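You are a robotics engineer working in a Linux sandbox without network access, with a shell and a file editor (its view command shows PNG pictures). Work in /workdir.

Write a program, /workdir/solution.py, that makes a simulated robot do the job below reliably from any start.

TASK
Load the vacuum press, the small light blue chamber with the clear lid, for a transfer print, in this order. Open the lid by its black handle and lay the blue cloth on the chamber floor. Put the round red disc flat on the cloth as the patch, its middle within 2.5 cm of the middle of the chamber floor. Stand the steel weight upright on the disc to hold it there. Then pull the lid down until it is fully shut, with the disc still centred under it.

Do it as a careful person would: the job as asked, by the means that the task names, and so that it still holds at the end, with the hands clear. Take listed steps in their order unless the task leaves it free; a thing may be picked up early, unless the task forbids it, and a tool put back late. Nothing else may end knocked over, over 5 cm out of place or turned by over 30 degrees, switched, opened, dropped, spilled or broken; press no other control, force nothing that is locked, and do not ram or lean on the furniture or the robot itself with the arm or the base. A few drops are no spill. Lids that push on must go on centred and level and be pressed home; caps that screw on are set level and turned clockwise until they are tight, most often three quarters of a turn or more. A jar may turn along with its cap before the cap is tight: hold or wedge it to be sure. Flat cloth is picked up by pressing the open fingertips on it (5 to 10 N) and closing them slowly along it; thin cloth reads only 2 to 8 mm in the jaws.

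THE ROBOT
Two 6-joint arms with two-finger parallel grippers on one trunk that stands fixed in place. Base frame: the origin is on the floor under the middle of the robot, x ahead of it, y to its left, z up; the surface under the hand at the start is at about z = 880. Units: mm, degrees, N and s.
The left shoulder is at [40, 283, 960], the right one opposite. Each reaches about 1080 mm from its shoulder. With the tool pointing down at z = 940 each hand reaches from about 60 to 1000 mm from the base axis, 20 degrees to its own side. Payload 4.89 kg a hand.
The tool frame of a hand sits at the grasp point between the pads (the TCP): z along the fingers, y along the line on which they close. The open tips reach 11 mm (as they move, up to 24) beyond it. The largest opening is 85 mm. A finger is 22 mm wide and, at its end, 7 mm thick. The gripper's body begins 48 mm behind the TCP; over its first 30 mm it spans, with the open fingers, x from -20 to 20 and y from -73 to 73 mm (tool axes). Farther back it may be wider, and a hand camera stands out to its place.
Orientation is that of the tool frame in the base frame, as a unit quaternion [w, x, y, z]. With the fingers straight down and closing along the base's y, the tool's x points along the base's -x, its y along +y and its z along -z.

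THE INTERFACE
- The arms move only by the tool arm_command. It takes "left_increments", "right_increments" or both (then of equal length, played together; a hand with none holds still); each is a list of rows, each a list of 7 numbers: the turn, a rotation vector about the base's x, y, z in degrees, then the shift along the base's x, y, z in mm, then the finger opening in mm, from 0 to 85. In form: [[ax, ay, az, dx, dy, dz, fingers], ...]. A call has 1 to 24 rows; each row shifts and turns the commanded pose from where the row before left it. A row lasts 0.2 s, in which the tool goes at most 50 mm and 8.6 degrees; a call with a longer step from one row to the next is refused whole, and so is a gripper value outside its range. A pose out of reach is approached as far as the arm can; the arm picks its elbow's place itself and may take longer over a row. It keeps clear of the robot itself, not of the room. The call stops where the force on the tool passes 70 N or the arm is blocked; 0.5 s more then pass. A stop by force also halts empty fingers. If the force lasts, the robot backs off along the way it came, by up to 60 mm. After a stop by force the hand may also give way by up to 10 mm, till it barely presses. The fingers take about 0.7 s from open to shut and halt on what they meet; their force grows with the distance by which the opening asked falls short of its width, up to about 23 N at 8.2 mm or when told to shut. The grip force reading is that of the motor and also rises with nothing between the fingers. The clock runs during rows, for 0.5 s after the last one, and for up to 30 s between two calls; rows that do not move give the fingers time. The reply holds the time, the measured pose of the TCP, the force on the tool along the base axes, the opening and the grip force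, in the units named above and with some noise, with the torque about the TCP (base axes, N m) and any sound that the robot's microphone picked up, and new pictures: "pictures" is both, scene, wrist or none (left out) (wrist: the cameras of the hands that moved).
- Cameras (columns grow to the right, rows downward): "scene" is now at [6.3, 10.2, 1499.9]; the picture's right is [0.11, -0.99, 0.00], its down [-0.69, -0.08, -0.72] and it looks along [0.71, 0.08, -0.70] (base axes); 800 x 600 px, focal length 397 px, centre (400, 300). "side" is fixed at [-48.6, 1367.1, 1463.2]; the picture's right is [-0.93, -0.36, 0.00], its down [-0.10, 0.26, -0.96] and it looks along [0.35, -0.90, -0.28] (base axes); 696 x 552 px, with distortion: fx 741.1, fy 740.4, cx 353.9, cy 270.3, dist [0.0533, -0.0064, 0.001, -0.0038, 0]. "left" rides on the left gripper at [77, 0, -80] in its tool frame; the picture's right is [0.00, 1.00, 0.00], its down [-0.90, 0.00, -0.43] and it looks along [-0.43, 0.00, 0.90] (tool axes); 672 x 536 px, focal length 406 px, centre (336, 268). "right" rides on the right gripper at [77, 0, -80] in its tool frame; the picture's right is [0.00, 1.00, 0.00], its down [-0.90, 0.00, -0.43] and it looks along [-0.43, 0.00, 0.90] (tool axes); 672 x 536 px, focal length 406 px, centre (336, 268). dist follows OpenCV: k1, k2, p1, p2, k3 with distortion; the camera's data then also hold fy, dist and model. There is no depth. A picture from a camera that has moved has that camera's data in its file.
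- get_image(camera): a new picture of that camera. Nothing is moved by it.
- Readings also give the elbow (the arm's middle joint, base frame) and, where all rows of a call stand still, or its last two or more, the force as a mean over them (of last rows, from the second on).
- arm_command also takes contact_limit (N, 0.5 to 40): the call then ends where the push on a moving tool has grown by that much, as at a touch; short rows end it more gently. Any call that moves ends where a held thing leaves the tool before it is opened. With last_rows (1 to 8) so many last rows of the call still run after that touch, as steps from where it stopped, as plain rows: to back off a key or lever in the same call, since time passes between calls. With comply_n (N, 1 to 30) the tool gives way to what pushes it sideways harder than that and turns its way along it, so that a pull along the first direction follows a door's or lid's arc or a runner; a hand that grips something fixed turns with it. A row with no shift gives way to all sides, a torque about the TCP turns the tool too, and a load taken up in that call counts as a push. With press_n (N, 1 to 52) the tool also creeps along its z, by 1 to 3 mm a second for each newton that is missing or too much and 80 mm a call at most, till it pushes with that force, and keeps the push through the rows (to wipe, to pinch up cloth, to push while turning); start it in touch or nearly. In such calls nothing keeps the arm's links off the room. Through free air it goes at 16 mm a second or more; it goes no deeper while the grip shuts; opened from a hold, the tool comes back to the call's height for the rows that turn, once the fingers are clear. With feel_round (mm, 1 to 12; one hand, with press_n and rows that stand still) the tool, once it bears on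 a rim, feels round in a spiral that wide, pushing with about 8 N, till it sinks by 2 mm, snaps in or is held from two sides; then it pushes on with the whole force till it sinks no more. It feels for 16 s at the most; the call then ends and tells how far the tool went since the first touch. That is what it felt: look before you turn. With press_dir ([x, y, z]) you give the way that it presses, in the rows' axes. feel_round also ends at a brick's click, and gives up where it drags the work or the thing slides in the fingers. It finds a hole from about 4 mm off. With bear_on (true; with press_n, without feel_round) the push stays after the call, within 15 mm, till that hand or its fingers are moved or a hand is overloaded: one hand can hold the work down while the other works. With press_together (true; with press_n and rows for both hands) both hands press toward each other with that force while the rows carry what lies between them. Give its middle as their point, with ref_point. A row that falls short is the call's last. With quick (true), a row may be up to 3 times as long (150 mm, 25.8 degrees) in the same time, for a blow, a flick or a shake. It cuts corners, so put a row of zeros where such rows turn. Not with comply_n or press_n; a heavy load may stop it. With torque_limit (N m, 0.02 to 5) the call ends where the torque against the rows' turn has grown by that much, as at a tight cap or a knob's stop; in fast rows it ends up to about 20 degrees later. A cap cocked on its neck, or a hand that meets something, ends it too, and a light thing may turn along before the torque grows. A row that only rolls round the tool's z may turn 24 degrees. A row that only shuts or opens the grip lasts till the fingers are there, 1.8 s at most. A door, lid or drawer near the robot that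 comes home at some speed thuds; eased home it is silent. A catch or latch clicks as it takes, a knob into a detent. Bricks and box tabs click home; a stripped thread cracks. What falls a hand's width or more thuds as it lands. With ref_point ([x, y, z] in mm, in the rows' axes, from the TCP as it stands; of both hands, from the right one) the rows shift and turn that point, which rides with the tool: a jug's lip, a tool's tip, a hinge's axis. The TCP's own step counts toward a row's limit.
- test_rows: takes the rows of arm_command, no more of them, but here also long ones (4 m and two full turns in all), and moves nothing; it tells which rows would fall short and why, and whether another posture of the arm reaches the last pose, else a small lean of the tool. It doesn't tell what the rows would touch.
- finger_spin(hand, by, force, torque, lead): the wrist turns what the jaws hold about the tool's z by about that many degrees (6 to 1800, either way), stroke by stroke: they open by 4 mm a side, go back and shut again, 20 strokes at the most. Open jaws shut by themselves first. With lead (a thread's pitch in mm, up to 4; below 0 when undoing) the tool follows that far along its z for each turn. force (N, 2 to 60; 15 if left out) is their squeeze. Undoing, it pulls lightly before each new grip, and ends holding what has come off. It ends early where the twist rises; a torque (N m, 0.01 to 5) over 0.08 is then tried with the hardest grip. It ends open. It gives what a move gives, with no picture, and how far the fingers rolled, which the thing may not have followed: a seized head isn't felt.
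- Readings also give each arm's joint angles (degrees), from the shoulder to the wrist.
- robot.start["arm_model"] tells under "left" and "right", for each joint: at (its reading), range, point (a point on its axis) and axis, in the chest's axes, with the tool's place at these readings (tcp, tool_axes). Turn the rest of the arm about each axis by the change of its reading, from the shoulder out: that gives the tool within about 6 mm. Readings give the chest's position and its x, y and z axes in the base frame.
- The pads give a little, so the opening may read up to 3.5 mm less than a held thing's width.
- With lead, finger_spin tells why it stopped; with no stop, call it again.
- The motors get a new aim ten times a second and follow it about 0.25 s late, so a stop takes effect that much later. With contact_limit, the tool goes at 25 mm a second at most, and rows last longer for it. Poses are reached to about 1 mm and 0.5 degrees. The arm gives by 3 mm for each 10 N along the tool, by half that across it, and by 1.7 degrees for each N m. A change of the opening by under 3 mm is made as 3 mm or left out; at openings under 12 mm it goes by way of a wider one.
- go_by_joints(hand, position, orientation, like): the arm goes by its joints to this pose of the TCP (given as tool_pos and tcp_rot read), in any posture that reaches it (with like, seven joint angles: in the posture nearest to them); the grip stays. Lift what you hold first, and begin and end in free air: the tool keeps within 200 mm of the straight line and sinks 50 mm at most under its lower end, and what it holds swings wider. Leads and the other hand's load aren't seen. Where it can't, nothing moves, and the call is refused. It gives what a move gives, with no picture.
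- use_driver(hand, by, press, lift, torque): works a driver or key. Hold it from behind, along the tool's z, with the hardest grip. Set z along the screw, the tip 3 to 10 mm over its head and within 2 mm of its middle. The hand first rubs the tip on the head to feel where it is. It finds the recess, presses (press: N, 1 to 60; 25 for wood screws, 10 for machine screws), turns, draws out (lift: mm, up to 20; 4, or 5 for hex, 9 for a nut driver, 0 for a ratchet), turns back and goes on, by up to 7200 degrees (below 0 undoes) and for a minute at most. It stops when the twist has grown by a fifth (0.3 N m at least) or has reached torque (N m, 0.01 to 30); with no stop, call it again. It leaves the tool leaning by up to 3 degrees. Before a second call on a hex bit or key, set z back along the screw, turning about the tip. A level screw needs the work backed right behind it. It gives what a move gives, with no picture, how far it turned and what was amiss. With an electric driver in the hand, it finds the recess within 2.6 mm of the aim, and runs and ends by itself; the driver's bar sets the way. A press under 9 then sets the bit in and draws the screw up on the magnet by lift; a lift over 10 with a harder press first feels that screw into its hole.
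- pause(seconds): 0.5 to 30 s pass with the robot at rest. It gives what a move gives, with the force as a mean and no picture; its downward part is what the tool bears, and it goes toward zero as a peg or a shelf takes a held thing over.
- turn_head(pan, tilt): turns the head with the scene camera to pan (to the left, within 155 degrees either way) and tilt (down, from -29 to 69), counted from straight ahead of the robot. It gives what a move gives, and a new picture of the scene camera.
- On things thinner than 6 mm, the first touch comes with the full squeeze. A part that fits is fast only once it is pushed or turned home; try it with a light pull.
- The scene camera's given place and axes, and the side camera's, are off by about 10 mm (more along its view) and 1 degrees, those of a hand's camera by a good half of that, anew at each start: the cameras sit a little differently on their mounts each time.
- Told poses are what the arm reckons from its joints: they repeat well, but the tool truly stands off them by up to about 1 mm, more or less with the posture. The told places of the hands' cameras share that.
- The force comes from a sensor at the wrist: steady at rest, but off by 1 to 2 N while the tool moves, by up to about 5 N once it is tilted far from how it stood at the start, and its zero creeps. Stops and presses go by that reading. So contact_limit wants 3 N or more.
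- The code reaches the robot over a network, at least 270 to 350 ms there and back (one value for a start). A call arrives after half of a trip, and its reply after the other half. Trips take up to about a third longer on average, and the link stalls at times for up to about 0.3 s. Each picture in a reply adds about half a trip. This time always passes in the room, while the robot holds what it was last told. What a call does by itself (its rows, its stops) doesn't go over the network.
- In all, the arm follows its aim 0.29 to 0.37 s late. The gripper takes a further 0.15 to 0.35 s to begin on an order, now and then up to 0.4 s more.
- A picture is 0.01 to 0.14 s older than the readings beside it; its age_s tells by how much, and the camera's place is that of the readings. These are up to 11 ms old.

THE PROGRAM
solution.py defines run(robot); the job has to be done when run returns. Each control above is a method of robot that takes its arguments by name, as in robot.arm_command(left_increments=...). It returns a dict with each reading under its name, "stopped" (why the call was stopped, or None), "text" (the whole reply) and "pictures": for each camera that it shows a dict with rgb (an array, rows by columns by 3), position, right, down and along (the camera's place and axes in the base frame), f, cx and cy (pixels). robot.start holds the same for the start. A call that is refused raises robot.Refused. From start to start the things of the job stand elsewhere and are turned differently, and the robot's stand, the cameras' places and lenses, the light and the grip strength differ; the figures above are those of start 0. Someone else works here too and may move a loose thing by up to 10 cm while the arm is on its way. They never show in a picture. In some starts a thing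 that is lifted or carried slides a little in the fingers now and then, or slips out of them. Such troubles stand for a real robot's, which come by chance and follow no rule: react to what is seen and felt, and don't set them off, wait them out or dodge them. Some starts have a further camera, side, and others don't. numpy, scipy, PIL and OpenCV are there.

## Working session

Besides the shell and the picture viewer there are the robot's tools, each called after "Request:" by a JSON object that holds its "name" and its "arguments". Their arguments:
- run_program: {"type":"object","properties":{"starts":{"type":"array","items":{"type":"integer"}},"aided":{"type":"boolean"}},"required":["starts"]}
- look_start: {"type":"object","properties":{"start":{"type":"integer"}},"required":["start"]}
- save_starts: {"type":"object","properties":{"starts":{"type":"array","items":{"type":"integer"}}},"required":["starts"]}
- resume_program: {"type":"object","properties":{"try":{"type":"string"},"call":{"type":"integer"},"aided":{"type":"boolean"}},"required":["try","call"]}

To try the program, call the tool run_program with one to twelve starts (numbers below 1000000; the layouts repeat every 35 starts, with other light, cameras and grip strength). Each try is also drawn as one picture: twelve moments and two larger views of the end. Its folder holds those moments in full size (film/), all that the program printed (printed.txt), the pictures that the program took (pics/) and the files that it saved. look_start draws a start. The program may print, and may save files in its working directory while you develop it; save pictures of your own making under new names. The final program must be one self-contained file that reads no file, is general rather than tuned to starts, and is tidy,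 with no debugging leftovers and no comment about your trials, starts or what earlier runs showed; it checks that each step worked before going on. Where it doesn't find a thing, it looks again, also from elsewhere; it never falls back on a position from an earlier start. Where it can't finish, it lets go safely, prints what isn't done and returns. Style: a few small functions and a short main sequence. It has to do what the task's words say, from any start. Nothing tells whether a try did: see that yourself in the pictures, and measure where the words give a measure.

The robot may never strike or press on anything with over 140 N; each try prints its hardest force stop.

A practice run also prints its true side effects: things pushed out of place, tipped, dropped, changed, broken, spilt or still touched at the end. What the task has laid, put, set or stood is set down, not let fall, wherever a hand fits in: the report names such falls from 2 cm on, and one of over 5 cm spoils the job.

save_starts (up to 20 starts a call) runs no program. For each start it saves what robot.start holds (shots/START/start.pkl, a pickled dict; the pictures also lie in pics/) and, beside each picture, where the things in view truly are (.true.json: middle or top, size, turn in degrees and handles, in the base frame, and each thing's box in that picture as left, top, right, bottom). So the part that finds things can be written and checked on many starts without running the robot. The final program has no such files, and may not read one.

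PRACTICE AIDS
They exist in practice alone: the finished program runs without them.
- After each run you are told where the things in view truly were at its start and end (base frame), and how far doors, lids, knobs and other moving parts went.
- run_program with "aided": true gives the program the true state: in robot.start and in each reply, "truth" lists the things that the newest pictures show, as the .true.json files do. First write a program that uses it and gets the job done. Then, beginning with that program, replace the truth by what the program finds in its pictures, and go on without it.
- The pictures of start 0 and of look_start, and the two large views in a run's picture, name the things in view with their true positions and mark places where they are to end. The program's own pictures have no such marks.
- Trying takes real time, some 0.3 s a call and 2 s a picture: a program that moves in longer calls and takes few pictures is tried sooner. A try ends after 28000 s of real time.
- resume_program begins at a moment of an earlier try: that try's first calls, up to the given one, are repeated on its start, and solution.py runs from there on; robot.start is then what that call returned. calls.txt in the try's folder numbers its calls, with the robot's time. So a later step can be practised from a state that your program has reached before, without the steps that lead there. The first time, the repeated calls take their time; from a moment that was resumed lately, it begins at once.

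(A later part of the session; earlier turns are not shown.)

```bash
cd /workdir; cat dev/main.py
```

```text
"""Loads the vacuum press: lid up, cloth in, disc on the cloth, weight on the disc, lid down.

Places are in mm in the press's frame, which is found by the cameras: its origin is the middle
of the chamber floor, x points to the hinge, y to the left and z up.
"""
from collections import namedtuple
from itertools import product
from typing import NamedTuple

import cv2
import numpy as np
from scipy import ndimage, optimize, signal
from scipy.spatial.transform import Rotation

BENCH = -20                         # the bench top
LANE = -220                         # x of the free strip of bench in front of the equipment
GASKET = (103, 95.5, 66.5)          # half length, half width and height of the black gasket
HINGE = np.array([113, 0, 82])
HANDLE = np.array([-198, 0, 36])    # from the hinge, with the lid shut
LID_OPEN = 84
PLAY = 22                           # how much wider than a thing the fingers open for it
EQUIPMENT = np.array([              # lowest and highest corners
    [(-109, -102, -20), (-97, 102, 67)], [(92, -106, -20), (150, 106, 310)],        # front wall, raised lid
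    [(-109, -102, -20), (109, -90, 67)], [(-109, 90, -20), (109, 102, 67)],         # side walls
    [(-120, -253, -20), (102, -121, 140)], [(-146, -202, -20), (-120, -172, 42)],   # pump, its switch
    [(-120, -900, -20), (300, -377, 290)], [(-165, -660, -20), (-120, -630, 210)],  # oven, its handle
    [(-96, 472, -20), (60, 680, 55)], [(-130, 545, -20), (-96, 582, 25)],           # torque checker, its switch
    [(-66, 280, 70), (-34, 600, 102)]])                                             # its arm
ALLEY = 190                         # y of the way between the press and the torque checker's arm
MIDDLE, FREE_SPOT = (0, 0), (-215, -20)
TURNING_PLACE = (-140, 160, 300)    # where the left hand has room to turn on its side
PARKED = {'left': (-230, 220, 400), 'right': (-230, -400, 400)}


class Trouble(Exception):
    """A step did not go as it should."""


class Pose(namedtuple('Pose', 'at rot')):
    def moved(self, x=0, y=0, z=0):
        return Pose(np.add(self.at, (x, y, z)), self.rot)

    def back(self, distance):
        return self.moved(*self.rot.apply([0, 0, -distance]))


def turn(axis, degrees):
    return Rotation.from_euler(axis, degrees, degrees=True)


DOWN = turn('y', 180)
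OVER_CHAMBER = Pose((-40, 0, 180), DOWN)


class Thing(NamedTuple):
    """The disc or the weight: how it looks, how it is taken, and where it was seen."""
    name: str
    colour: str
    edges: list                         # height, points and normals of each, as seen from above
    top: float
    seat: float                         # the height that it rests at in the chamber
    over: float                         # the height that it crosses the chamber's wall at
    width: float
    tips: float                         # how high the fingertips take it
    yaws: tuple = range(-90, 91, 15)    # how the hand may be turned
    leans: tuple = (0,)                 # and lean towards its camera
    lying: bool = False
    at: np.ndarray = None
    heading: float = 0

    @property
    def hand(self):
        return 'right' if self.at[1] < -110 else 'left'


def ring(height, radius):
    normals = np.exp(1j * np.arange(0, 2 * np.pi, 0.5 / radius))
    return height, radius * normals, normals


def mirrored_lines(height, normal, *ends):
    points = np.concatenate([np.linspace(start, end, 40) for start, end in ends])
    return height, np.r_[points, points.conj()], np.full(2 * len(points), normal)


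DISC = Thing('disc', 'red', [ring(0, 25), ring(8, 25)], top=8, seat=1, over=88, width=50, tips=1)
WEIGHT = Thing('weight', 'grey', [ring(0, 22.5), ring(38, 22.5), ring(55, 13.5)],
               top=55, seat=9, over=106, width=45, tips=6)
LYING_WEIGHT = WEIGHT._replace(top=45, seat=4, tips=11, leans=(0, 15), lying=True, edges=[
    mirrored_lines(22.5, 1j, (-28 + 22.5j, 10 + 22.5j), (12 + 7j, 19 + 7j), (21 + 13.5j, 28 + 13.5j)),
    mirrored_lines(42, 1, (-28, -28 + 14j), (10, 10 + 14j)), mirrored_lines(34, 1, (21, 21 + 9j), (28, 28 + 9j))])


# ---------------------------------------------------------------- moving

class Rig:
    """The robot's hands and cameras, in the press's frame."""

    def __init__(self, robot):
        self.robot, self.reading = robot, robot.start
        self.origin, self.axes = np.array([0, 0, 880.0 - BENCH]), Rotation.identity()
        self.opening = {'left': 85, 'right': 85}
        self.mount_error = {}
        self.lid = 0

    def shift_frame(self, place, yaw):
        self.origin = self.origin + self.axes.apply([place[0], place[1], 0])
        self.axes = self.axes * turn('z', yaw)

    def pose(self, hand):
        to_press = self.axes.inv()
        return Pose(to_press.apply(self.reading[hand + '_tool_pos'] - self.origin),
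                    to_press * Rotation.from_quat(np.roll(self.reading[hand + '_tcp_rot'], -1)))

    def look(self, camera):
        picture = dict(self.robot.get_image(camera=camera)['pictures'][camera])
        to_press = self.axes.inv()
        picture['axes'] = to_press.apply([picture[k] for k in ('right', 'down', 'along')])
        picture['position'] = (to_press.apply(picture['position'] - self.origin)
                               + self.mount_error.get(camera, np.zeros(3)) @ picture['axes'])
        return picture

    def send(self, rows, **options):
        """Plays rows for one hand or both; says whether a touch that was asked for ended them."""
        increments = {hand + '_increments': np.array(rows[hand], float).tolist() for hand in rows}
        self.reading = self.robot.arm_command(**increments, **options)
        stopped = self.reading['stopped']
        if stopped and 'as much as was asked' not in stopped:
            raise Trouble(stopped)
        return bool(stopped)

    def move(self, paths, step=40, opening=None, **options):
        """Takes each hand through its poses, in rows of at most `step` mm, or till it touches."""
        if opening is not None:
            self.opening.update(dict.fromkeys(paths, opening))
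        now, rows, ends = [self.pose(hand) for hand in paths], [], []
        for goals in zip(*paths.values()):
            turns = [np.degrees((b.rot * a.rot.inv()).as_rotvec()) for a, b in zip(now, goals)]
            shifts = np.array([np.subtract(b.at, a.at) for a, b in zip(now, goals)])
            count = 1 + int(max(np.linalg.norm(turns, axis=1).max() / 7, np.linalg.norm(shifts, axis=1).max() / step))
            row = np.c_[self.axes.apply(turns) / count, self.axes.apply(shifts) / count,
                        [self.opening[hand] for hand in paths]]
            rows += [row] * count
            ends += [[pose.at for pose in now] + shifts * (n + 1) / count for n in range(count)]
            now = goals
        for call in np.array_split(range(len(rows)), (len(rows) + 23) // 24):
            if self.send(dict(zip(paths, np.swapaxes(rows, 0, 1)[:, call])), **options):
                return True
            for hand, end in zip(paths, ends[call[-1]]):
                if np.linalg.norm(self.pose(hand).at - end) > 8:
                    raise Trouble(f'the {hand} hand fell short')
        return False

    def go(self, hand, *poses, **options):
        return self.move({hand: poses}, **options)

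    def grip(self, hand, opening):
        self.opening[hand] = opening
        self.send({hand: [[0] * 6 + [opening]]})
        return self.reading[hand + '_width']

    def travel(self, hand, goal, opening=85):
        """Takes an empty hand up and out to the free lane, along it and in to its goal."""
        def way_out(pose):
            if pose.rot.apply([0, 0, 1])[2] > -0.7:
                return [Pose(TURNING_PLACE, pose.rot), Pose(TURNING_PLACE, DOWN)]
            up = pose.moved(z=max(0, 150 - pose.at[2]))
            return [up, up.moved(x=min(0, LANE - up.at[0]))]

        now = self.pose(hand)
        if np.linalg.norm(now.at - goal.at) > 10 or (goal.rot * now.rot.inv()).magnitude() > 0.1:
            self.go(hand, *way_out(now), *reversed(way_out(goal)), goal, opening=opening)

    def park(self, *hands):
        for hand in hands:
            self.travel(hand, Pose(PARKED[hand], DOWN))

    def make_way_for(self, hand):
        self.park(*set(PARKED) - {hand})


# ---------------------------------------------------------------- seeing

def grid(centre, reach, step):
    spans = [np.arange(c - r, c + r + step / 2, step) for c, r in zip(centre, reach)]
    return np.stack(np.meshgrid(*spans, indexing='ij'), -1)


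def channel(picture, colour):
    """How bright, red or blue each pixel is, whatever the exposure and the colour cast."""
    rgb = np.log(picture['rgb'].astype(np.float32) + 8)
    white = np.percentile(rgb[np.ptp(rgb, axis=2) < 0.35], 75, axis=0)
    r, g, b = np.moveaxis(np.float32(rgb - white), 2, 0)
    return {'grey': (r + g + b) / 3, 'red': np.maximum(r - np.maximum(g, b), 0.2), 'blue': b - r}[colour]


def sample(picture, image, xy, z):
    """The image's values at a 2-D array of places; nought where they are out of view."""
    rays = np.dstack([xy, np.broadcast_to(z, xy.shape[:2])]) - picture['position']
    right, down, along = np.moveaxis(rays @ picture['axes'].T, 2, 0)
    zoom = picture['f'] / np.maximum(along, 1)
    return cv2.remap(image, np.float32(picture['cx'] + zoom * right),
                     np.float32(picture['cy'] + zoom * down), cv2.INTER_LINEAR)


def in_chamber(xy):
    return (np.abs(xy)[..., :2] < GASKET[:2]).all(axis=-1)


def ground(xy, thing):
    return np.where(in_chamber(xy), thing.seat, BENCH)


def gap(points):
    """How far each point is from the equipment."""
    return np.min([np.linalg.norm(points - np.clip(points, *corners), axis=-1) for corners in EQUIPMENT], axis=0)


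def gasket_line(x=0, y=0, yaw=0, percent=0):
    along, end = np.linspace(-1, 1, 100), np.ones(100)
    line = GASKET[0] * np.r_[along, along, end, -end] + 1j * GASKET[1] * np.r_[end, -end, along, along]
    line = line * (1 + percent / 100) * np.exp(1j * np.radians(yaw))
    return np.c_[line.real + x, line.imag + y]


def see_press(picture, centre=(0, 0), reach=(190, 190), yaws=(-2, 0, 2), sizes=range(-12, 13, 2)):
    """Where the press's origin seems to be and how it is turned, by the gasket's dark frame."""
    xy = grid(centre, reach, 2)
    view = sample(picture, channel(picture, 'grey'), xy, GASKET[2])
    dark = np.minimum(cv2.morphologyEx(view, cv2.MORPH_BLACKHAT, np.ones((7, 7))), 1)
    dark = cv2.GaussianBlur(dark, (0, 0), 1)

    def match(yaw, size):
        frame = np.zeros((161, 161), np.float32)
        np.add.at(frame, tuple(np.int32(gasket_line(0, 0, yaw, size).T / 2 + 80.5)), 1 / 400)
        score = cv2.filter2D(dark, -1, frame, borderType=cv2.BORDER_CONSTANT)
        return score.max(), *xy.reshape(-1, 2)[score.argmax()], yaw, size

    def misfit(fit):
        return -ndimage.map_coordinates(dark, (gasket_line(*fit) - xy[0, 0]).T / 2, order=1).mean()

    rough = np.array(max(match(yaw, size) for yaw in yaws for size in sizes)[1:])
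    fine = optimize.minimize(misfit, rough, method='Nelder-Mead',
                             options={'initial_simplex': np.vstack([rough, rough + 2 * np.eye(4)])})
    if -fine.fun < 0.5:
        raise Trouble('the press is not in sight')
    x, y, yaw, size = fine.x
    eye = picture['position']
    return eye + ([x, y, GASKET[2]] - eye) / (1 + size / 100) - [0, 0, GASKET[2]], yaw


def sharp_edges(view, step, faint):
    """Each edge as a complex number of size 1 and twice its normal's angle; soft shadows are left out."""
    view = cv2.GaussianBlur(view, (0, 0), 0.3 + 1 / max(step, 1)) - cv2.GaussianBlur(view, (0, 0), 6 * step ** 2)
    slope = np.dstack(np.gradient(view, step)) @ [1, 1j]
    return slope ** 2 / (np.abs(slope) ** 2 + faint ** 2)


def edge_pattern(edge, heading, step, eye):
    """What sharp_edges makes of one edge of a thing; of the lowest, only the half towards the eye shows."""
    height, points, normals = edge
    spokes, spin = grid((0, 0), (36, 36), step), np.exp(1j * np.radians(heading))
    distances = np.abs((spokes @ [1, 1j])[..., None] - points * spin)
    band = np.exp(-0.5 * (distances.min(axis=2) / 1.2) ** 2) * ((height > 0) | (spokes @ eye > 0))
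    return band * (normals[distances.argmin(axis=2)] * spin) ** 2


def see(picture, forms, near=None):
    """The form of a thing whose edges fit the picture best, with its place, or None.
    Looks all over the bench, or near a place."""
    centre, reach, step, enough = ((-130, 0), (240, 660), 2, 0.44) if near is None else (near[:2], (125, 125), 1, 0.38)
    xy, best = grid(centre, reach, step), None
    see.maps = []
    for form in forms:
        image, floor = channel(picture, form.colour), ground(xy, form)
        possible = (gap(np.dstack([xy, floor])) > 18) & (xy[..., 0] > -345)
        for colour in {'red', 'blue'} - {form.colour}:
            possible &= sample(picture, channel(picture, colour), xy, floor + form.top) < 0.4
        views = [sharp_edges(sample(picture, image, xy, floor + edge[0]), step, 0.008 if form.colour == 'grey' else 0.03)
                 for edge in form.edges]
        for heading in range(-180, 180, 10) if form.lying else [0]:
            patterns = [edge_pattern(edge, heading, step, picture['position'][:2] - centre) for edge in form.edges]
            fit = sum(signal.correlate(view, pattern, 'same', 'fft').real for view, pattern in zip(views, patterns))
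            fit *= possible / np.abs(patterns).sum()
            see.maps.append((form.lying, heading, xy, fit))
            if fit.max() > enough:
                enough, peak = fit.max(), np.unravel_index(fit.argmax(), fit.shape)
                best = form._replace(at=np.append(xy[peak], floor[peak]), heading=heading)
    return best


def shows_grooves(picture, disc):
    """Whether the disc's upper face, which has two fine round grooves, is up."""
    xy = grid((0, 0), (22, 22), 0.5)
    view = sample(picture, channel(picture, 'grey'), xy + disc.at[:2], disc.at[2] + disc.top)
    spokes = xy @ [1, 1j]
    roundness = (sharp_edges(view, 0.5, 0.005) * np.exp(-2j * np.angle(spokes))).real
    shows_grooves.score = roundness[np.abs(np.abs(spokes) - 18) < 3].mean()
    return roundness[np.abs(np.abs(spokes) - 18) < 3].mean() > 0.2


def cloth_points(picture):
    """The places on the bench that the cloth covers."""
    xy = grid((-240, 0), (128, 450), 1)
    blue = sample(picture, channel(picture, 'blue'), xy, BENCH + 2) > 0.25
    bright = sample(picture, channel(picture, 'grey'), xy, BENCH + 2) > -0.9
    patches, count = ndimage.label(ndimage.binary_opening(blue & bright, iterations=2))
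    if not count:
        raise Trouble('the cloth is not in sight')
    return xy[patches == 1 + np.bincount(patches.ravel())[1:].argmax()]


def see_lid(picture, about):
    """How far the lid is open, by where the near half of its black handle is on its arc."""
    angles = about + np.arange(-20, 20, 0.25)
< truncated lines 317-353 >
...p(views, places):
        rig.mount_error[camera] = picture['axes'] @ (origin - place)
    rig.shift_frame(origin, np.mean(yaws))


def at_handle(angle, lift=0, aside=0):
    """The left hand on the handle, from the side so that the wrist stays under the shelf;
    or lifted off it and drawn aside."""
    pitch = angle * 6 / 7 - 35
    holding = turn('y', pitch) * turn('x', -67) * turn('z', 90) * DOWN
    bar = Pose(HINGE + turn('y', angle).apply(HANDLE) + [0, aside - 11, 0], holding)
    rot = (turn('z', lift / 12 + aside / 8) * turn('y', pitch * (1 - lift / 80))
           * turn('x', -67 - lift / 5) * turn('z', 90) * DOWN)
    return Pose(bar.back(9).at + turn('y', pitch).apply([0, 0, lift]), rot)


def held_lid_angle(rig):
    x, _, z = rig.pose('left').back(-9).at - HINGE
    return np.degrees(np.arctan2(z, -x) - np.arctan2(HANDLE[2], -HANDLE[0]))


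def check_lid(rig):
    """Looks at the handle from beside the lid and corrects the angle that it is believed to have."""
    for guess in (rig.lid, 0, 28, 56, LID_OPEN):
        rig.travel('left', at_handle(guess, 32, 150), opening=26)
        angle = see_lid(rig.look('left'), guess)
        if angle is not None:
            rig.lid = rig.lid if abs(angle - rig.lid) < 3 else angle
            return
    raise Trouble("the lid's handle is not in sight")


def swing_lid(rig, goal):
    rig.park('right')
    check_lid(rig)
    try:
        if (rig.go('left', at_handle(rig.lid, 32), step=10, opening=26, contact_limit=12)
                or rig.go('left', at_handle(rig.lid), step=5, contact_limit=12)
                or not 8 < rig.grip('left', 0) < 16):
            raise Trouble('the handle is not in the fingers')
        rig.go('left', *map(at_handle, np.linspace(rig.lid, max(goal, 3), 24)[1:]))
        pressed = goal == 0 and rig.go('left', at_handle(-3), step=1.5, contact_limit=15)
        if goal == 0 and (not pressed or held_lid_angle(rig) > 0.8):
            raise Trouble('the lid does not come down on its gasket')
    finally:
        if rig.opening['left'] == 0:
            rig.lid = max(0, held_lid_angle(rig))
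            rig.grip('left', 26)
        rig.go('left', at_handle(rig.lid, 32, max(0, rig.pose('left').at[1])), step=8)
        rig.go('left', at_handle(rig.lid, 32, 150), step=25)
    check_lid(rig)
    if abs(rig.lid - goal) > 3:
        raise Trouble(f'the lid stands at {rig.lid:.0f} degrees')


def open_lid(rig):
    swing_lid(rig, LID_OPEN)


def look_inside(rig):
    rig.park('right')
    rig.travel('left', OVER_CHAMBER)
    return rig.look('left')


# ---------------------------------------------------------------- the cloth

def near_corner(points, yaw, side):
    return points[np.argmax(points @ turn('z', yaw).apply([-1, side, 0])[:2])]


def pinch(rig, hand, pose):
    """Presses the fingertips on the cloth and closes them slowly along it."""
    rig.go(hand, pose.moved(z=10), opening=22)
    rig.go(hand, pose.moved(z=-15), step=5, contact_limit=4)
    rig.send({hand: [[0] * 6 + [w] for w in (22, 22, 17.6, 13.2, 8.8, 4.4, 0, 0, 0, 0)]}, press_n=7)
    rig.opening[hand] = 0
    if rig.reading[hand + '_width'] < 1.2:
        raise Trouble(f'the {hand} hand has not caught the cloth')


def lay_cloth(rig):
    """Takes the cloth by its near corners and draws it in over the front wall, so that it lands spread."""
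    rig.travel('left', Pose((-260, 0, 280), DOWN))
    points = cloth_points(rig.look('left'))
    yaw = (cv2.minAreaRect(np.float32(points))[2] + 45) % 90 - 45
    frame, across = turn('z', yaw), turn('z', -90) * DOWN
    corners = {side: near_corner(points, yaw, side) for side in (1, -1)}
    left, right = (Pose(np.append(corners[side], BENCH + 25) + frame.apply([19, inset, 0]), frame * across)
                   for side, inset in ((1, -22), (-1, 44)))
    rig.go('left', left.moved(y=130, z=200))
    rig.travel('right', right.moved(z=40))
    if np.linalg.norm(near_corner(cloth_points(rig.look('right')), yaw, -1) - corners[-1]) > 10:
        raise Trouble('the cloth has been moved')
    pinch(rig, 'right', right)
    rig.go('right', Pose(right.at + frame.apply([0, -10, 8]), frame * turn('x', 27) * across))
    rig.go('left', left.moved(y=20, z=90), opening=22)
    pinch(rig, 'left', left)
    apart = np.linalg.norm((rig.pose('left').at - rig.pose('right').at)[:2]) - 3

    def carry(*places, **options):
        rig.move({hand: [Pose((x, y - 58, z), turn('y', -pitch) * turn('x', roll) * across) for x, z, pitch in places]
                  for hand, y, roll in (('left', apart, -27), ('right', 0, 0))}, **options)

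    carry((-280, 70, 0), (-190, 195, 10), step=25)
    carry((-100, 180, 15), (-30, 125, 22), step=15)
    carry((20, 97, 25), (55, 84, 27), step=10)
    carry(*[(55, 84, 27)] * 4, opening=18)
    carry((35, 130, 27), (-50, 220, 20), step=20)
    rig.go('right', Pose((LANE, -250, 330), across))
    rig.go('left', OVER_CHAMBER, opening=85)
    picture = look_inside(rig)
    blue = channel(picture, 'blue')
    middle = (sample(picture, blue, grid((0, 0), (30, 30), 2), 2) > 0.25).mean()
    lay_cloth.middle = middle
    if middle < 0.95:
        raise Trouble('the cloth does not lie on the chamber floor')


# ---------------------------------------------------------------- the disc and the weight

def off_by(thing, place):
    return np.inf if thing is None else np.hypot(thing.at[0] - place[0], thing.at[1] - place[1])


def leaning(yaw, lean):
    return turn('z', yaw) * turn('y', -lean) * DOWN


def reach_for(thing):
    """The plainest pose to close the fingers on a thing in that leaves the hand room, and that room."""
    half = (thing.width + PLAY) / 2
    parts = [(-11, 11, half + 8, 20), (-12, 12, half + 27, -20),                        # fingers
             (-20, 20, 64 + half / 5, -48), (-40, 40, 40, -78), (-58, 100, 25, -62)]    # body, camera
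    hand = np.vstack([np.mgrid[x0:x1:9j, -y:y:9j, z:z - 160:9j].reshape(3, -1).T for x0, x1, y, z in parts])
    choices = []
    for yaw, lean in product(thing.yaws, thing.leans):
        ahead = turn('z', yaw).apply([13, 0, 11 * np.sign(lean)]) * np.sin(np.radians(lean))
        tips = Pose(thing.at + ahead, leaning(yaw, lean)).moved(z=thing.tips)
        pose = tips.back(24 - thing.width ** 2 / 900)       # the tips reach further as they close
        room = gap(pose.rot.apply(hand) + pose.at).min()
        choices.append(((room >= 3, min(room, 25) - abs(yaw) / 15 - abs(lean) / 5), pose, room))
    return max(choices, key=lambda choice: choice[0])[1:]


def survey(rig):
    """Pictures of the bench: from the head, then from the hands."""
    rig.park('right', 'left')
    for pan in (15, -25, 50):
        rig.robot.turn_head(pan=pan, tilt=48)
        yield rig.look('scene')
    yield look_inside(rig)
    for hand, x, y in (('left', LANE, 60), ('left', LANE, 300), ('left', 20, 330),
                       ('right', LANE, -200), ('right', LANE, -480)):
        rig.make_way_for(hand)
        rig.travel(hand, Pose((x, y, 260), DOWN))
        yield rig.look(hand)


def find(rig, *forms):
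    """Seeks a thing, then looks at it from above with the hand on its side of the bench."""
    for form in forms:
        for picture in survey(rig):
            thing = see(picture, [form])
            if thing:
                rig.make_way_for(thing.hand)
                above = Pose((min(thing.at[0], 20 if thing.hand == 'left' else -200), thing.at[1], 160), DOWN)
                rig.travel(thing.hand, OVER_CHAMBER if in_chamber(thing.at) else above)
                thing = see(rig.look(thing.hand), forms, thing.at)
            if thing:
                return thing
    raise Trouble(f'the {forms[0].name} is not in sight')


def close_in(rig, thing):
    """Brings the hand just above a thing and aims anew where it can be told from there.
    Gives the pose to close the fingers in."""
    hand = thing.hand
    rig.make_way_for(hand)
    for _ in range(3):
        pose, room = reach_for(thing)
        if room < 3:
            raise Trouble(f'there is no room for the hand at the {thing.name}')
        rig.travel(hand, pose.back(120 - thing.tips))
        slant = -pose.rot.apply([0, 0, 1])[2]
        rig.go(hand, pose.back((thing.top + 15 - thing.tips) / slant), opening=thing.width + PLAY)
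        seen = thing if in_chamber(thing.at) or thing.lying else see(rig.look(hand), [thing], thing.at)
        if off_by(seen, thing.at) < 10:
            return pose.moved(*(seen.at - thing.at)), seen
        rig.go(hand, pose.back(120 - thing.tips))
        if off_by(seen, thing.at) > 25:
            break
        thing = seen
    raise Trouble(f'the {thing.name} has been moved')


def take(rig, thing):
    """Grips a thing; gives the hand's pose and where it was taken."""
    hand = thing.hand
    pose, thing = close_in(rig, thing)
    blocked = rig.go(hand, pose, step=5, contact_limit=6)
    if blocked or abs(rig.grip(hand, 0) - thing.width + 1) > 4:
        rig.grip(hand, thing.width + PLAY)
        rig.go(hand, pose.back(120 - thing.tips))
        raise Trouble(f'the {thing.name} is not in the fingers')
    return pose, thing.at


def set_down(rig, thing, pose):
    """Lowers the held thing till it rests, lets go and draws back."""
    if not rig.go(thing.hand, pose.moved(z=-12), step=2.5, contact_limit=3):
        raise Trouble(f'the {thing.name} has not touched down')
    rig.grip(thing.hand, thing.width + 14)
    rig.go(thing.hand, rig.pose(thing.hand).back(70), step=20)


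def bring_out(rig, thing):
    """Brings a thing out from among the equipment, with a leaning hand if need be:
    the disc is slid under the fingertips, the weight is carried by its knob."""
    hand, (x, y, z) = thing.hand, thing.at
    aside = min(0, ALLEY - y) if x > -66 else 0
    out = next((to - x for to in range(int(x) - 20, LANE, -10)
                if reach_for(thing._replace(at=np.array([to, y + aside, z])))[1] > 30), LANE - x)
    if thing.name == 'disc':
        pose, _ = close_in(rig, thing._replace(width=0, tips=thing.top, leans=(0, 15, 30, 40)))
        rig.grip(hand, 0)
        rig.go(hand, pose.moved(z=-5), step=2.5, contact_limit=3)
        rig.go(hand, rig.pose(hand).moved(x=out), step=10, press_n=6, press_dir=[0, 0, -1])
        rig.go(hand, rig.pose(hand).moved(z=40))
    else:
        knob = thing._replace(width=27, tips=40, leans=(-15, 0, 15, 30, 45))
        pose, _ = take(rig, knob)
        rig.go(hand, pose.moved(z=5), pose.moved(0, aside, 5), pose.moved(out, aside, 10), step=15)
        set_down(rig, knob, pose.moved(out, aside))


def put(rig, thing, goal):
    """Carries a thing, low except over the chamber's wall, and sets it down at a place;
    the lying weight is laid along the lane."""
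    if thing.lying:
        thing = thing._replace(yaws=[(thing.heading + 90) % 180 - 90])
    elif in_chamber(thing.at):
        thing = thing._replace(leans=(0, 10, 20))
    elif reach_for(thing)[1] < 20:
        bring_out(rig, thing)
        thing = find(rig, thing)
    pose, place = take(rig, thing)
    yaw, pitch, _ = (pose.rot * DOWN.inv()).as_euler('ZYX', degrees=True)

    def holding(x, y, z):
        return Pose((x, y, z) + pose.at - place, leaning(np.copysign(90, yaw) if thing.lying else 0, -pitch))

    lifted, target = pose.moved(z=35), holding(*goal[:2], ground(goal, thing))
    ramp = [holding(LANE, 0, BENCH + 35), holding(-165, 0, thing.over)]
    if in_chamber(place):
        way = [] if in_chamber(goal) else [pose.moved(z=thing.over - place[2]), *reversed(ramp)]
    else:
        way = [lifted.moved(x=min(0, LANE - lifted.at[0]))]
        way += [*ramp, holding(*goal[:2], thing.over)] if in_chamber(goal) else []
    rig.go(thing.hand, lifted, *way, target.moved(z=35), step=35)
    set_down(rig, thing, target)


def tip_over(rig, thing, start, end):
    """Rights a fallen thing on the free spot: the hand takes it leaning one way along the lane
    and sets it down leaning the other."""
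    put(rig, thing, FREE_SPOT)
    thing = find(rig, thing)
    side = -1 if thing.heading > 0 else 1
    pose, _ = take(rig, thing._replace(yaws=[90], leans=[side * start]))
    tipped = Pose(pose.at, leaning(90, side * end))
    rig.go(thing.hand, pose.moved(z=35), tipped.moved(z=35))
    set_down(rig, thing, tipped)


def lay_disc(rig):
    disc = find(rig, DISC)
    if not shows_grooves(rig.look(disc.hand), disc):
        tip_over(rig, disc, 40, -65)
        disc = find(rig, DISC)
    put(rig, disc, MIDDLE)
    picture = look_inside(rig)
    disc = see(picture, [DISC], MIDDLE)
    if off_by(disc, MIDDLE) > 10 or not shows_grooves(picture, disc):
        raise Trouble('the disc does not lie face up in the middle')
    return disc


def check_stack(rig):
    """The weight stands in the middle, and the disc does not show anywhere but under it."""
    picture = look_inside(rig)
    weight, disc = see(picture, [WEIGHT, LYING_WEIGHT], MIDDLE), see(picture, [DISC], MIDDLE)
    if off_by(weight, MIDDLE) > 16 or weight.lying or disc and off_by(disc, weight.at) > 8:
        raise Trouble('the weight does not stand on the disc in the middle')


def stand_weight(rig):
    disc = see(look_inside(rig), [DISC], MIDDLE)
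    weight = find(rig, WEIGHT, LYING_WEIGHT)
    if weight.lying:
        tip_over(rig, weight, 40, -40)
        weight = find(rig, WEIGHT)
    if off_by(disc, MIDDLE) > 12:       # the weight has fallen on it
        if in_chamber(weight.at):
            put(rig, weight, (LANE, ALLEY))
        disc = lay_disc(rig)
        weight = find(rig, WEIGHT)
    put(rig, weight, disc.at)
    check_stack(rig)


def shut_lid(rig):
    swing_lid(rig, 0)


# ---------------------------------------------------------------- the job

def let_go(rig):
    """Sets down in the lane whatever a hand still holds."""
    for hand in ('right', 'left'):
        if rig.opening[hand] == 0 and rig.grip(hand, 0) > 1.2:
            x, y, z = rig.pose(hand).at
            up = rig.pose(hand).moved(z=max(30, 170 - z) if x > -170 and abs(y) < 120 else 30)
            out = up.moved(x=min(0, LANE - up.at[0]))
            rig.go(hand, up, out, step=20)
            rig.go(hand, out.moved(z=BENCH + 20 - out.at[2]), step=5, contact_limit=3)
            rig.grip(hand, 70)
    rig.park('right', 'left')


def attempt(rig, step, tries=8):
    for _ in range(tries):
        try:
            step(rig)
            return True
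        except (Trouble, rig.robot.Refused) as trouble:
            print(f'{step.__name__}: {trouble}')
        try:
            let_go(rig)
        except (Trouble, rig.robot.Refused) as trouble:
            print(f'letting go: {trouble}')
            break
    return False


def run(robot):
    rig = Rig(robot)
    steps = [locate_press, open_lid, lay_cloth, lay_disc, stand_weight, shut_lid, check_stack, let_go]
    for number, step in enumerate(steps):
        if not attempt(rig, step):
            print('Not done:', ', '.join(left.__name__ for left in steps[number:]))
            return
    print('The press is loaded and shut.')
```

```bash
cd /workdir; ls; ls dev; ls runs | tail -30; cat dev/log.py; cat dev/sc1.py; cat dev/ed.py; cat dev/mkres.py; cat lg.sh; cat dev/ds.py
```

```text
camu.py
crops.py
dev
kin.py
kin2.py
kin3.py
kin4.py
kin5.py
kin6.py
kin7.py
lg.sh
mont.py
pics
runs
shots
solution.py
start0
truth.py
v
bias012.npy
bundle.py
c1.py
c2.py
c3.py
c4.py
c5.py
ds.py
e1.py
e2.py
e3.py
e4.py
e5.py
ed.py
idx.pkl
lib0.py
lid0.py
lidtest.py
log.py
main.py
main_v3.py
mkres.py
off.py
ov.py
ov2.py
per1.py
per2.py
per3.py
per4.py
per5.py
plan1.py
sc1.py
t1.py
t10.py
t2.py
t3.py
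t4.py
t5.py
t6.pkl
t6.py
t7.py
t8.py
t9.py
t_disc.py
t_res.py
020_start1
020_start10
020_start11
020_start19
020_start25
020_start27
020_start28
020_start3
020_start5
020_start6
020_start7
020_start8
021_start11
022_start8
023_start12
023_start14
023_start15
023_start16
023_start17
023_start18
023_start20
023_start21
023_start22
023_start24
023_start26
023_start30
024_start1
024_start32
024_start33
024_start34


# ---- dev logging
import pickle, builtins, sys
np.set_printoptions(precision=1, suppress=True, linewidth=220)
_G = globals()
_rig = [None]
_f = open('log.txt', 'w')
def _log(*a): builtins.print(*a, file=_f, flush=True)
def print(*a): _log('!!', *a); builtins.print(*[str(x)[:130] for x in a])
_last = {}
def _truth(r):
    rig = _rig[0]; out = []
    for t in r.get('truth', []):
        n = t['name']; o = None
        P = lambda p: rig.axes.inv().apply(np.array(p, float) - rig.origin)
        if n == 'vacuum chamber floor': o = f"F{P(t['top'])}"
        if n == 'vacuum chamber lid': o = f"lid {t['now']}"
        if n == 'metal disc': o = f"D{P(t['centre'])} t{t['tilt']}"
        if n == 'test weight': o = f"W{P(t['centre'])} t{t['tilt']}"
        if n == 'lens cloth': o = f"C{P(t['centre'])} {P(t['own_corners']).round().astype(int).tolist()} top{t['top_z']-900} o{t['lies_open']}"
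        if o and _last.get(n) != o: out.append(o); _last[n] = o
    return ' '.join(out)
class _Spy:
    def __init__(s, robot): s._r = robot; s.n = 0
    def __getattr__(s, k):
        f = getattr(s._r, k)
        if k not in ('arm_command', 'get_image', 'turn_head', 'pause'): return f
        def g(**kw):
            r = f(**kw); s.n += 1; rig = _rig[0]
            if k == 'arm_command':
                for h in ('left', 'right'):
                    if h + '_increments' in kw:
                        p = rig.axes.inv().apply(np.array(r[h + '_tool_pos']) - rig.origin)
                        o = ' '.join(f'{a[:5]}={b}' for a, b in kw.items() if 'incr' not in a)
                        st = r['stopped'] or ''
                        _log(f"  #{s.n} t{r['t']:.0f} {h[0]} n{len(kw[h + '_increments'])} {p} F{np.array(r[h + '_contact_force'])} w{r[h + '_width']}/{r[h + '_finger_force']} J{np.array(r[h + '_joint angles']).round().astype(int)[[0, 1, 3, 4, 5, 6]]} {o} {'TOUCH' if 'as much' in st else st[:100]}",
                              [l for l in r['text'].split('\n') if 'sound' in l or 'short' in l or 'heard' in l] or '')
            elif k == 'get_image': _log(f"  #{s.n} img {kw['camera']}", _truth(r)); _rig[0].truth = r.get('truth')
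            return r
        return g
_STEPS = 'locate_press open_lid lay_cloth lay_disc stand_weight shut_lid bring_out tip_over let_go check_stack'.split()
def _wrap(name):
    f = _G[name]
    def g(*a, **k):
        if name in _STEPS: _log('==', name)
        r = f(*a, **k)
        if name.startswith('see') or name in ('near_corner', 'shows_grooves', 'held_lid_angle'): _log('    ', name, (r.name, r.lying, r.at, r.heading) if name == 'see' and r else r, [round(max(m[3].max() for m in g.maps if m[0] == l), 2) for l in sorted({m[0] for m in g.maps})] if name == 'see' else {x: round(float(y), 2) for x, y in g.__dict__.items()} or '')
        if name == 'reach_for' and sys._getframe(1).f_code.co_name == 'close_in': _log('     reach', r[0].at, (r[0].rot * DOWN.inv()).as_euler('ZYX', degrees=True)[:2].round(), round(r[1]))
        if name == 'locate_press': _log('    ', a[0].origin, a[0].axes.as_rotvec(degrees=True), a[0].mount_error)
        return r
    g.__name__ = name; _G[name] = g
for _n in _STEPS + 'see_press see shows_grooves see_lid near_corner held_lid_angle reach_for'.split():
    if _n in _G: _wrap(_n)
_init = Rig.__init__
def _i(self, robot): _init(self, robot); _rig[0] = self
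Rig.__init__ = _i
_look = Rig.look
def _l(self, camera):
    p = _look(self, camera)
    pickle.dump({**{k: p[k] for k in ('position', 'axes', 'f', 'cx', 'cy')}, 'png': cv2.imencode('.png', p['rgb'][..., ::-1])[1], 'cam': camera, 'truth': self.truth, 'origin': self.origin}, open(f'look_{self.robot.n:03d}.pkl', 'wb'))
    return p
Rig.look = _l
_run = run
def run(robot): _run(_Spy(robot))

def lay_down(rig, rng):
    w = find(rig, WEIGHT); put(rig, w, FREE_SPOT); w = find(rig, WEIGHT)
    s = rng.choice([-1, 1])
    pose, _ = take(rig, w._replace(yaws=[90], leans=[40 * s], tips=10))
    tipped = Pose(pose.at, leaning(90, -40 * s))
    rig.go('left', pose.moved(z=35), tipped.moved(z=35)); set_down(rig, w, tipped)
def true_lying(rig):
    rig.look('left'); t = [t for t in rig.truth if t['name'] == 'test weight'][0]
    c = rig.axes.inv().apply(np.array(t['centre']) - rig.origin); _log('TRUE', {k: v for k, v in t.items() if k not in ('box',)})
    return LYING_WEIGHT._replace(at=np.array([c[0], c[1], c[2] - 22.5]))
def scenario(rig):
    rng = np.random.default_rng(int(rig.robot.start['left_tool_pos'][0] * 10))
    tip_over(rig, find(rig, DISC), 40, -65)
    attempt(rig, lay_disc, 4)
    lay_down(rig, rng)
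    heading = 90
    for goal in ((rng.uniform(-260, -190), rng.uniform(-60, 150)), (rng.uniform(-55, -10), rng.uniform(-25, 25)) if rng.random() < .5 else (rng.uniform(-190, -165), rng.uniform(-30, 30))):
        rig.travel('left', Pose((-220, 0, 160), DOWN))
        w = true_lying(rig)._replace(yaws=[heading], leans=[0]); pose, _ = take(rig, w)
        heading = rng.uniform(-90, 90) if goal[0] < -190 else rng.uniform(-40, 40)
        z = 45 if goal[0] > -100 else 16
        t = Pose((*goal, z), leaning(heading, 0))
        rig.go('left', pose.moved(z=35), *([Pose((-180, 0, 140), t.rot), Pose((*goal, 140), t.rot)] if z > 20 else []), t.moved(z=35)); set_down(rig, w, t)
        _log('HEADING', heading)
        for v in ((LANE, 60, 260), (-40, 0, 180), (min(goal[0], -40), goal[1], 160 if z < 20 else 180), (min(goal[0] + 60, 10), goal[1], 170)):
            rig.travel('left', Pose(v, DOWN)); rig.look('left')
def run(robot):
    rig = Rig(_Spy(robot))
    for step in (locate_press, open_lid, lay_cloth): attempt(rig, step, 2)
    attempt(rig, scenario, 1)
    attempt(rig, stand_weight, 3)
class Ed:
    def __init__(s,f='/workdir/dev/main.py'): s.f=f;s.s=open(f).read()
    def sub(s,a,b,new):
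        i=s.s.index(a);j=s.s.index(b,i) if b else len(s.s);s.s=s.s[:i]+new+s.s[j:]
    def rep(s,a,b):
        assert s.s.count(a)==1,(a,s.s.count(a));s.s=s.s.replace(a,b)
    def save(s):
        open(s.f,'w').write(s.s);compile(s.s,'m','exec');open('/workdir/solution.py','w').write(s.s+open('/workdir/dev/log.py').read())
"""mkres.py RUN 'python code with rig' -> solution.py for a resume"""
import sys,re
run,code=sys.argv[1:3]
l=[x for x in open(f'/workdir/runs/{run}/log.txt') if "'scene': array" in x][-1]
o=[float(v) for v in re.findall(r'\[([^\]]*)\]',l)[0].split()];yaw=float(re.findall(r'\[([^\]]*)\]',l)[1].split()[2])
me=l[l.index('{'):].strip().replace('array','np.array')
s=open('/workdir/dev/main.py').read()+open('/workdir/dev/log.py').read()+f'''
def run(robot):
    rig = Rig(_Spy(robot)); rig.origin = np.array({o}); rig.axes = turn('z', {yaw}); rig.mount_error = {me}; rig.lid = 84
    _log('    ', rig.origin, rig.axes.as_rotvec(degrees=True), rig.mount_error)
    {code}
'''
compile(s,'s','exec');open('/workdir/solution.py','w').write(s)
#!/bin/bash
# lg.sh run from-pattern nlines [before]
grep -m1 -B${4:-0} -A$3 -E "$2" runs/$1/log.txt | sed -E 's/ C\[[^o]*o[0-9.]+//; s/left hand out of reach, approached as far as the arm can//; s/ +/ /g' | cut -c1-${W:-190}
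import sys,glob,pickle,cv2,numpy as np
sys.path.insert(0,'/workdir/dev')
from main import *
np.set_printoptions(precision=1,suppress=True,linewidth=200)
def ld(f):
    p=pickle.load(open(f,'rb'));p['rgb']=cv2.imdecode(p['png'],1)[...,::-1].copy()
    p['T']={t['name']:t for t in p['truth'] or []};p['name']=f.split('/')[-2]+' '+f[-7:-4];return p
def L(run,n): return ld(f'/workdir/runs/{run}/look_{n:03d}.pkl')
def px(p,P):
    r=(np.array(P,float)-p['position'])@p['axes'].T;return np.array([p['cx'],p['cy']])+p['f']*r[...,:2]/r[...,2:]
def crop(p,P,mm=70,S=300):
    c=px(p,P);k=p['f']*mm/((np.array(P)-p['position'])@p['axes'][2]);M=np.array([[S/2/k,0,S/2-c[0]*S/2/k],[0,S/2/k,S/2-c[1]*S/2/k]])
    im=cv2.warpAffine(p['rgb'][...,::-1],M,(S,S),flags=cv2.INTER_CUBIC);cv2.putText(im,p['name'],(3,12),0,.4,(0,255,255),1,cv2.LINE_AA);return im
def sheet(ims,cols,out='/workdir/v/a.png'):
    ims=list(ims)
    while len(ims)%cols: ims.append(0*ims[0])
    cv2.imwrite(out,np.vstack([np.hstack(ims[i:i+cols]) for i in range(0,len(ims),cols)]))
def W(p): return np.array(p['T']['test weight']['centre'])-p['origin']
if __name__=='__main__':
    l=[('018_start5',n) for n in(85,88,97)]+[('018_start2',n) for n in(72,75,84,94,109)]+[('018_start3',111),('018_start28',131),('018_start11',81)]
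    ims=[]
    for r,n in l:
        try:p=L(r,n);ims.append(crop(p,W(p),55))
        except Exception as e:print(r,n,e)
    for r in('018_start3','018_start2','018_start4','018_start13'):
        fs=[p for p in map(ld,sorted(glob.glob(f'/workdir/runs/{r}/look_*.pkl'))) if 'test weight' in p['T'] and W(p)[2]>30 and abs(p['position'][1])<20]
        ims+=[crop(p,W(p),55) for p in fs[:2]]
    sheet(ims,5)
```

```bash
cd /workdir; sed -n 312,358p dev/main.py; cat dev/t5.py dev/t9.py dev/t10.py
```

```text
def see_lid(picture, about):
    """How far the lid is open, by where the near half of its black handle is on its arc."""
    angles = about + np.arange(-20, 20, 0.25)
    bars = HINGE + turn('y', angles[:, None]).apply(HANDLE)[:, None] + np.outer(np.arange(4, 45, 4), [0, 1, 0])
    across = np.cross(bars - picture['position'], [0, 1, 0])
    across *= 9 / np.linalg.norm(across, axis=2, keepdims=True)
    grey = channel(picture, 'grey')
    left, middle, right = (sample(picture, grey, p[..., :2], p[..., 2]) for p in (bars - across, bars, bars + across))
    score = ndimage.gaussian_filter1d(np.clip(np.minimum(left, right) - middle, 0, 1).mean(axis=1), 3)
    score[angles < -6] = 0
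    see_lid.score = score.max()
    return max(0, angles[score.argmax()]) if score.max() > 0.42 else None


# ---------------------------------------------------------------- the press and its lid

def locate_press(rig):
    """Finds the press, and by it how each camera sits on its mount."""
    for pan in (15, -25, 50):
        rig.robot.turn_head(pan=pan, tilt=48)
        try:
            ahead = rig.axes.inv().apply([650, 0, 0] - rig.origin)
            rig.shift_frame(*see_press(rig.look('scene'), ahead[:2], (400, 700), range(-40, 41, 4), (-3, 0, 3)))
            break
        except Trouble:
            continue
    else:
        raise Trouble('the press is not in sight')
    rig.mount_error = {}
    rig.park('left')
    rig.travel('right', Pose((-90, 0, 220), DOWN))
    views = [('right', rig.look('right'))]
    rig.park('right')
    views.append(('scene', rig.look('scene')))
    for side in (1, -1):    # from opposite sides the mount's error cancels
        rig.go('left', Pose((-60, 0, 220), DOWN), Pose((-20, 30 * side, 200), turn('z', -90 * side) * DOWN))
        views.append(('left', rig.look('left')))
    places, yaws = zip(*(see_press(picture) for _, picture in views))
    origin = np.mean(places[2:], axis=0) * [1, 1, 0]
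    for (camera, picture), place in zip(views, places):
        rig.mount_error[camera] = picture['axes'] @ (origin - place)
    rig.shift_frame(origin, np.mean(yaws))


def at_handle(angle, lift=0, aside=0):
    """The left hand on the handle, from the side so that the wrist stays under the shelf;
from ds import *
import os
from multiprocessing import Pool
def collect():
    out=[]
    for f in sorted(glob.glob('/workdir/runs/*/look_*.pkl')):
        d=pickle.load(open(f,'rb'))
        if 'axes' not in d or not d.get('truth'): continue
        run=os.path.dirname(f)
        if int(run.split('/')[-1][:3])<16: continue
        l=[x for x in open(run+'/log.txt') if "'scene': array" in x]
        if not l: continue
        import re
        br=re.findall(r'\[([^\]]*)\]',l[-1]);o=np.array(br[0].split(),float);yaw=float(br[1].split()[2])
        if np.abs(o-d['origin']).max()>.2: continue
        T={t['name']:t for t in d['truth']}
        r={'f':f,'cam':d['cam']}
        for k,n,h in(('W','test weight',28),('D','metal disc',4)):
            if n in T:
                P=turn('z',-yaw).apply(np.array(T[n]['centre'])-o)-[0,0,h];u=px(d,P)
                r[k]=P;r[k+'t']=T[n]['tilt'];r[k+'d']=np.linalg.norm(P-d['position']);r[k+'in']=bool(30<u[0]<2*d['cx']-30 and 30<u[1]<2*d['cy']-30)
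        r['down']=d['axes'][2][2]
        out.append(r)
    return out
if __name__=='__main__':
    o=collect();pickle.dump(o,open('idx.pkl','wb'));print(len(o),sum('W' in r for r in o),os.cpu_count())
from ds import *
import time
from multiprocessing import Pool
cv2.setNumThreads(1)
idx=pickle.load(open('idx.pkl','rb'))
def top(l): 
    m=max((m for m in see.maps if m[0]==l),key=lambda m:m[3].max());return round(m[3].max(),2),m[1],m[2].reshape(-1,2)[m[3].argmax()]
if __name__=='__main__':
  seen=set()
  for r in idx:
    if r['Wt']>60 and r.get('Win'):
        p=ld(r['f']);key=(r['f'][:28],r['cam'],*np.round(p['position']/20),round(p['axes'][2][1],1))
        if key in seen: continue
        seen.add(key);t=time.time()
        see(p,[WEIGHT,LYING_WEIGHT]);a=top(False),top(True);t=time.time()-t
        see(p,[WEIGHT,LYING_WEIGHT],r['W']);print(r['f'][14:],r['cam'],round(r['Wd']),r['W'],'far',*a,'near',top(False),top(True),round(t,1))
from ds import *
def show(p,near,S=360):
    t=see(p,[LYING_WEIGHT],near)
    xy=grid(t.at[:2],(45,45),1);z=t.at[2]+22.5
    e=sharp_edges(sample(p,channel(p,'grey'),xy,z),1,.008)
    hsv=np.dstack([(np.angle(e)%(2*np.pi))/2/np.pi*180,np.full(e.shape,200),abs(e)*255]).astype(np.uint8)
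    a=cv2.resize(cv2.cvtColor(hsv,cv2.COLOR_HSV2BGR),(S,S),interpolation=0)
    f=grid(t.at[:2],(45,45),.25);b=cv2.resize(sample(p,p['rgb'][...,::-1].copy(),f,z),(S,S))
    eye=p['position']
    for h,pts,n in t.edges:
        q=pts[::4]*np.exp(1j*np.radians(t.heading));P=np.c_[q.real+t.at[0],q.imag+t.at[1],np.full(len(q),t.at[2]+h)]
        P=eye+(P-eye)*((z-eye[2])/(P[:,2:]-eye[2]))
        for x,y,_ in P:
            for im in(a,b): cv2.circle(im,(int((y-t.at[1]+45.5)*S/91),int((x-t.at[0]+45.5)*S/91)),1,(0,0,255) if im is b else (255,255,255),-1)
    return [b,a]
sheet(show(L('023_start20',120),np.array([-207,-40.]))+show(L('018_start5',97),np.array([-8,-8.])),4)
```

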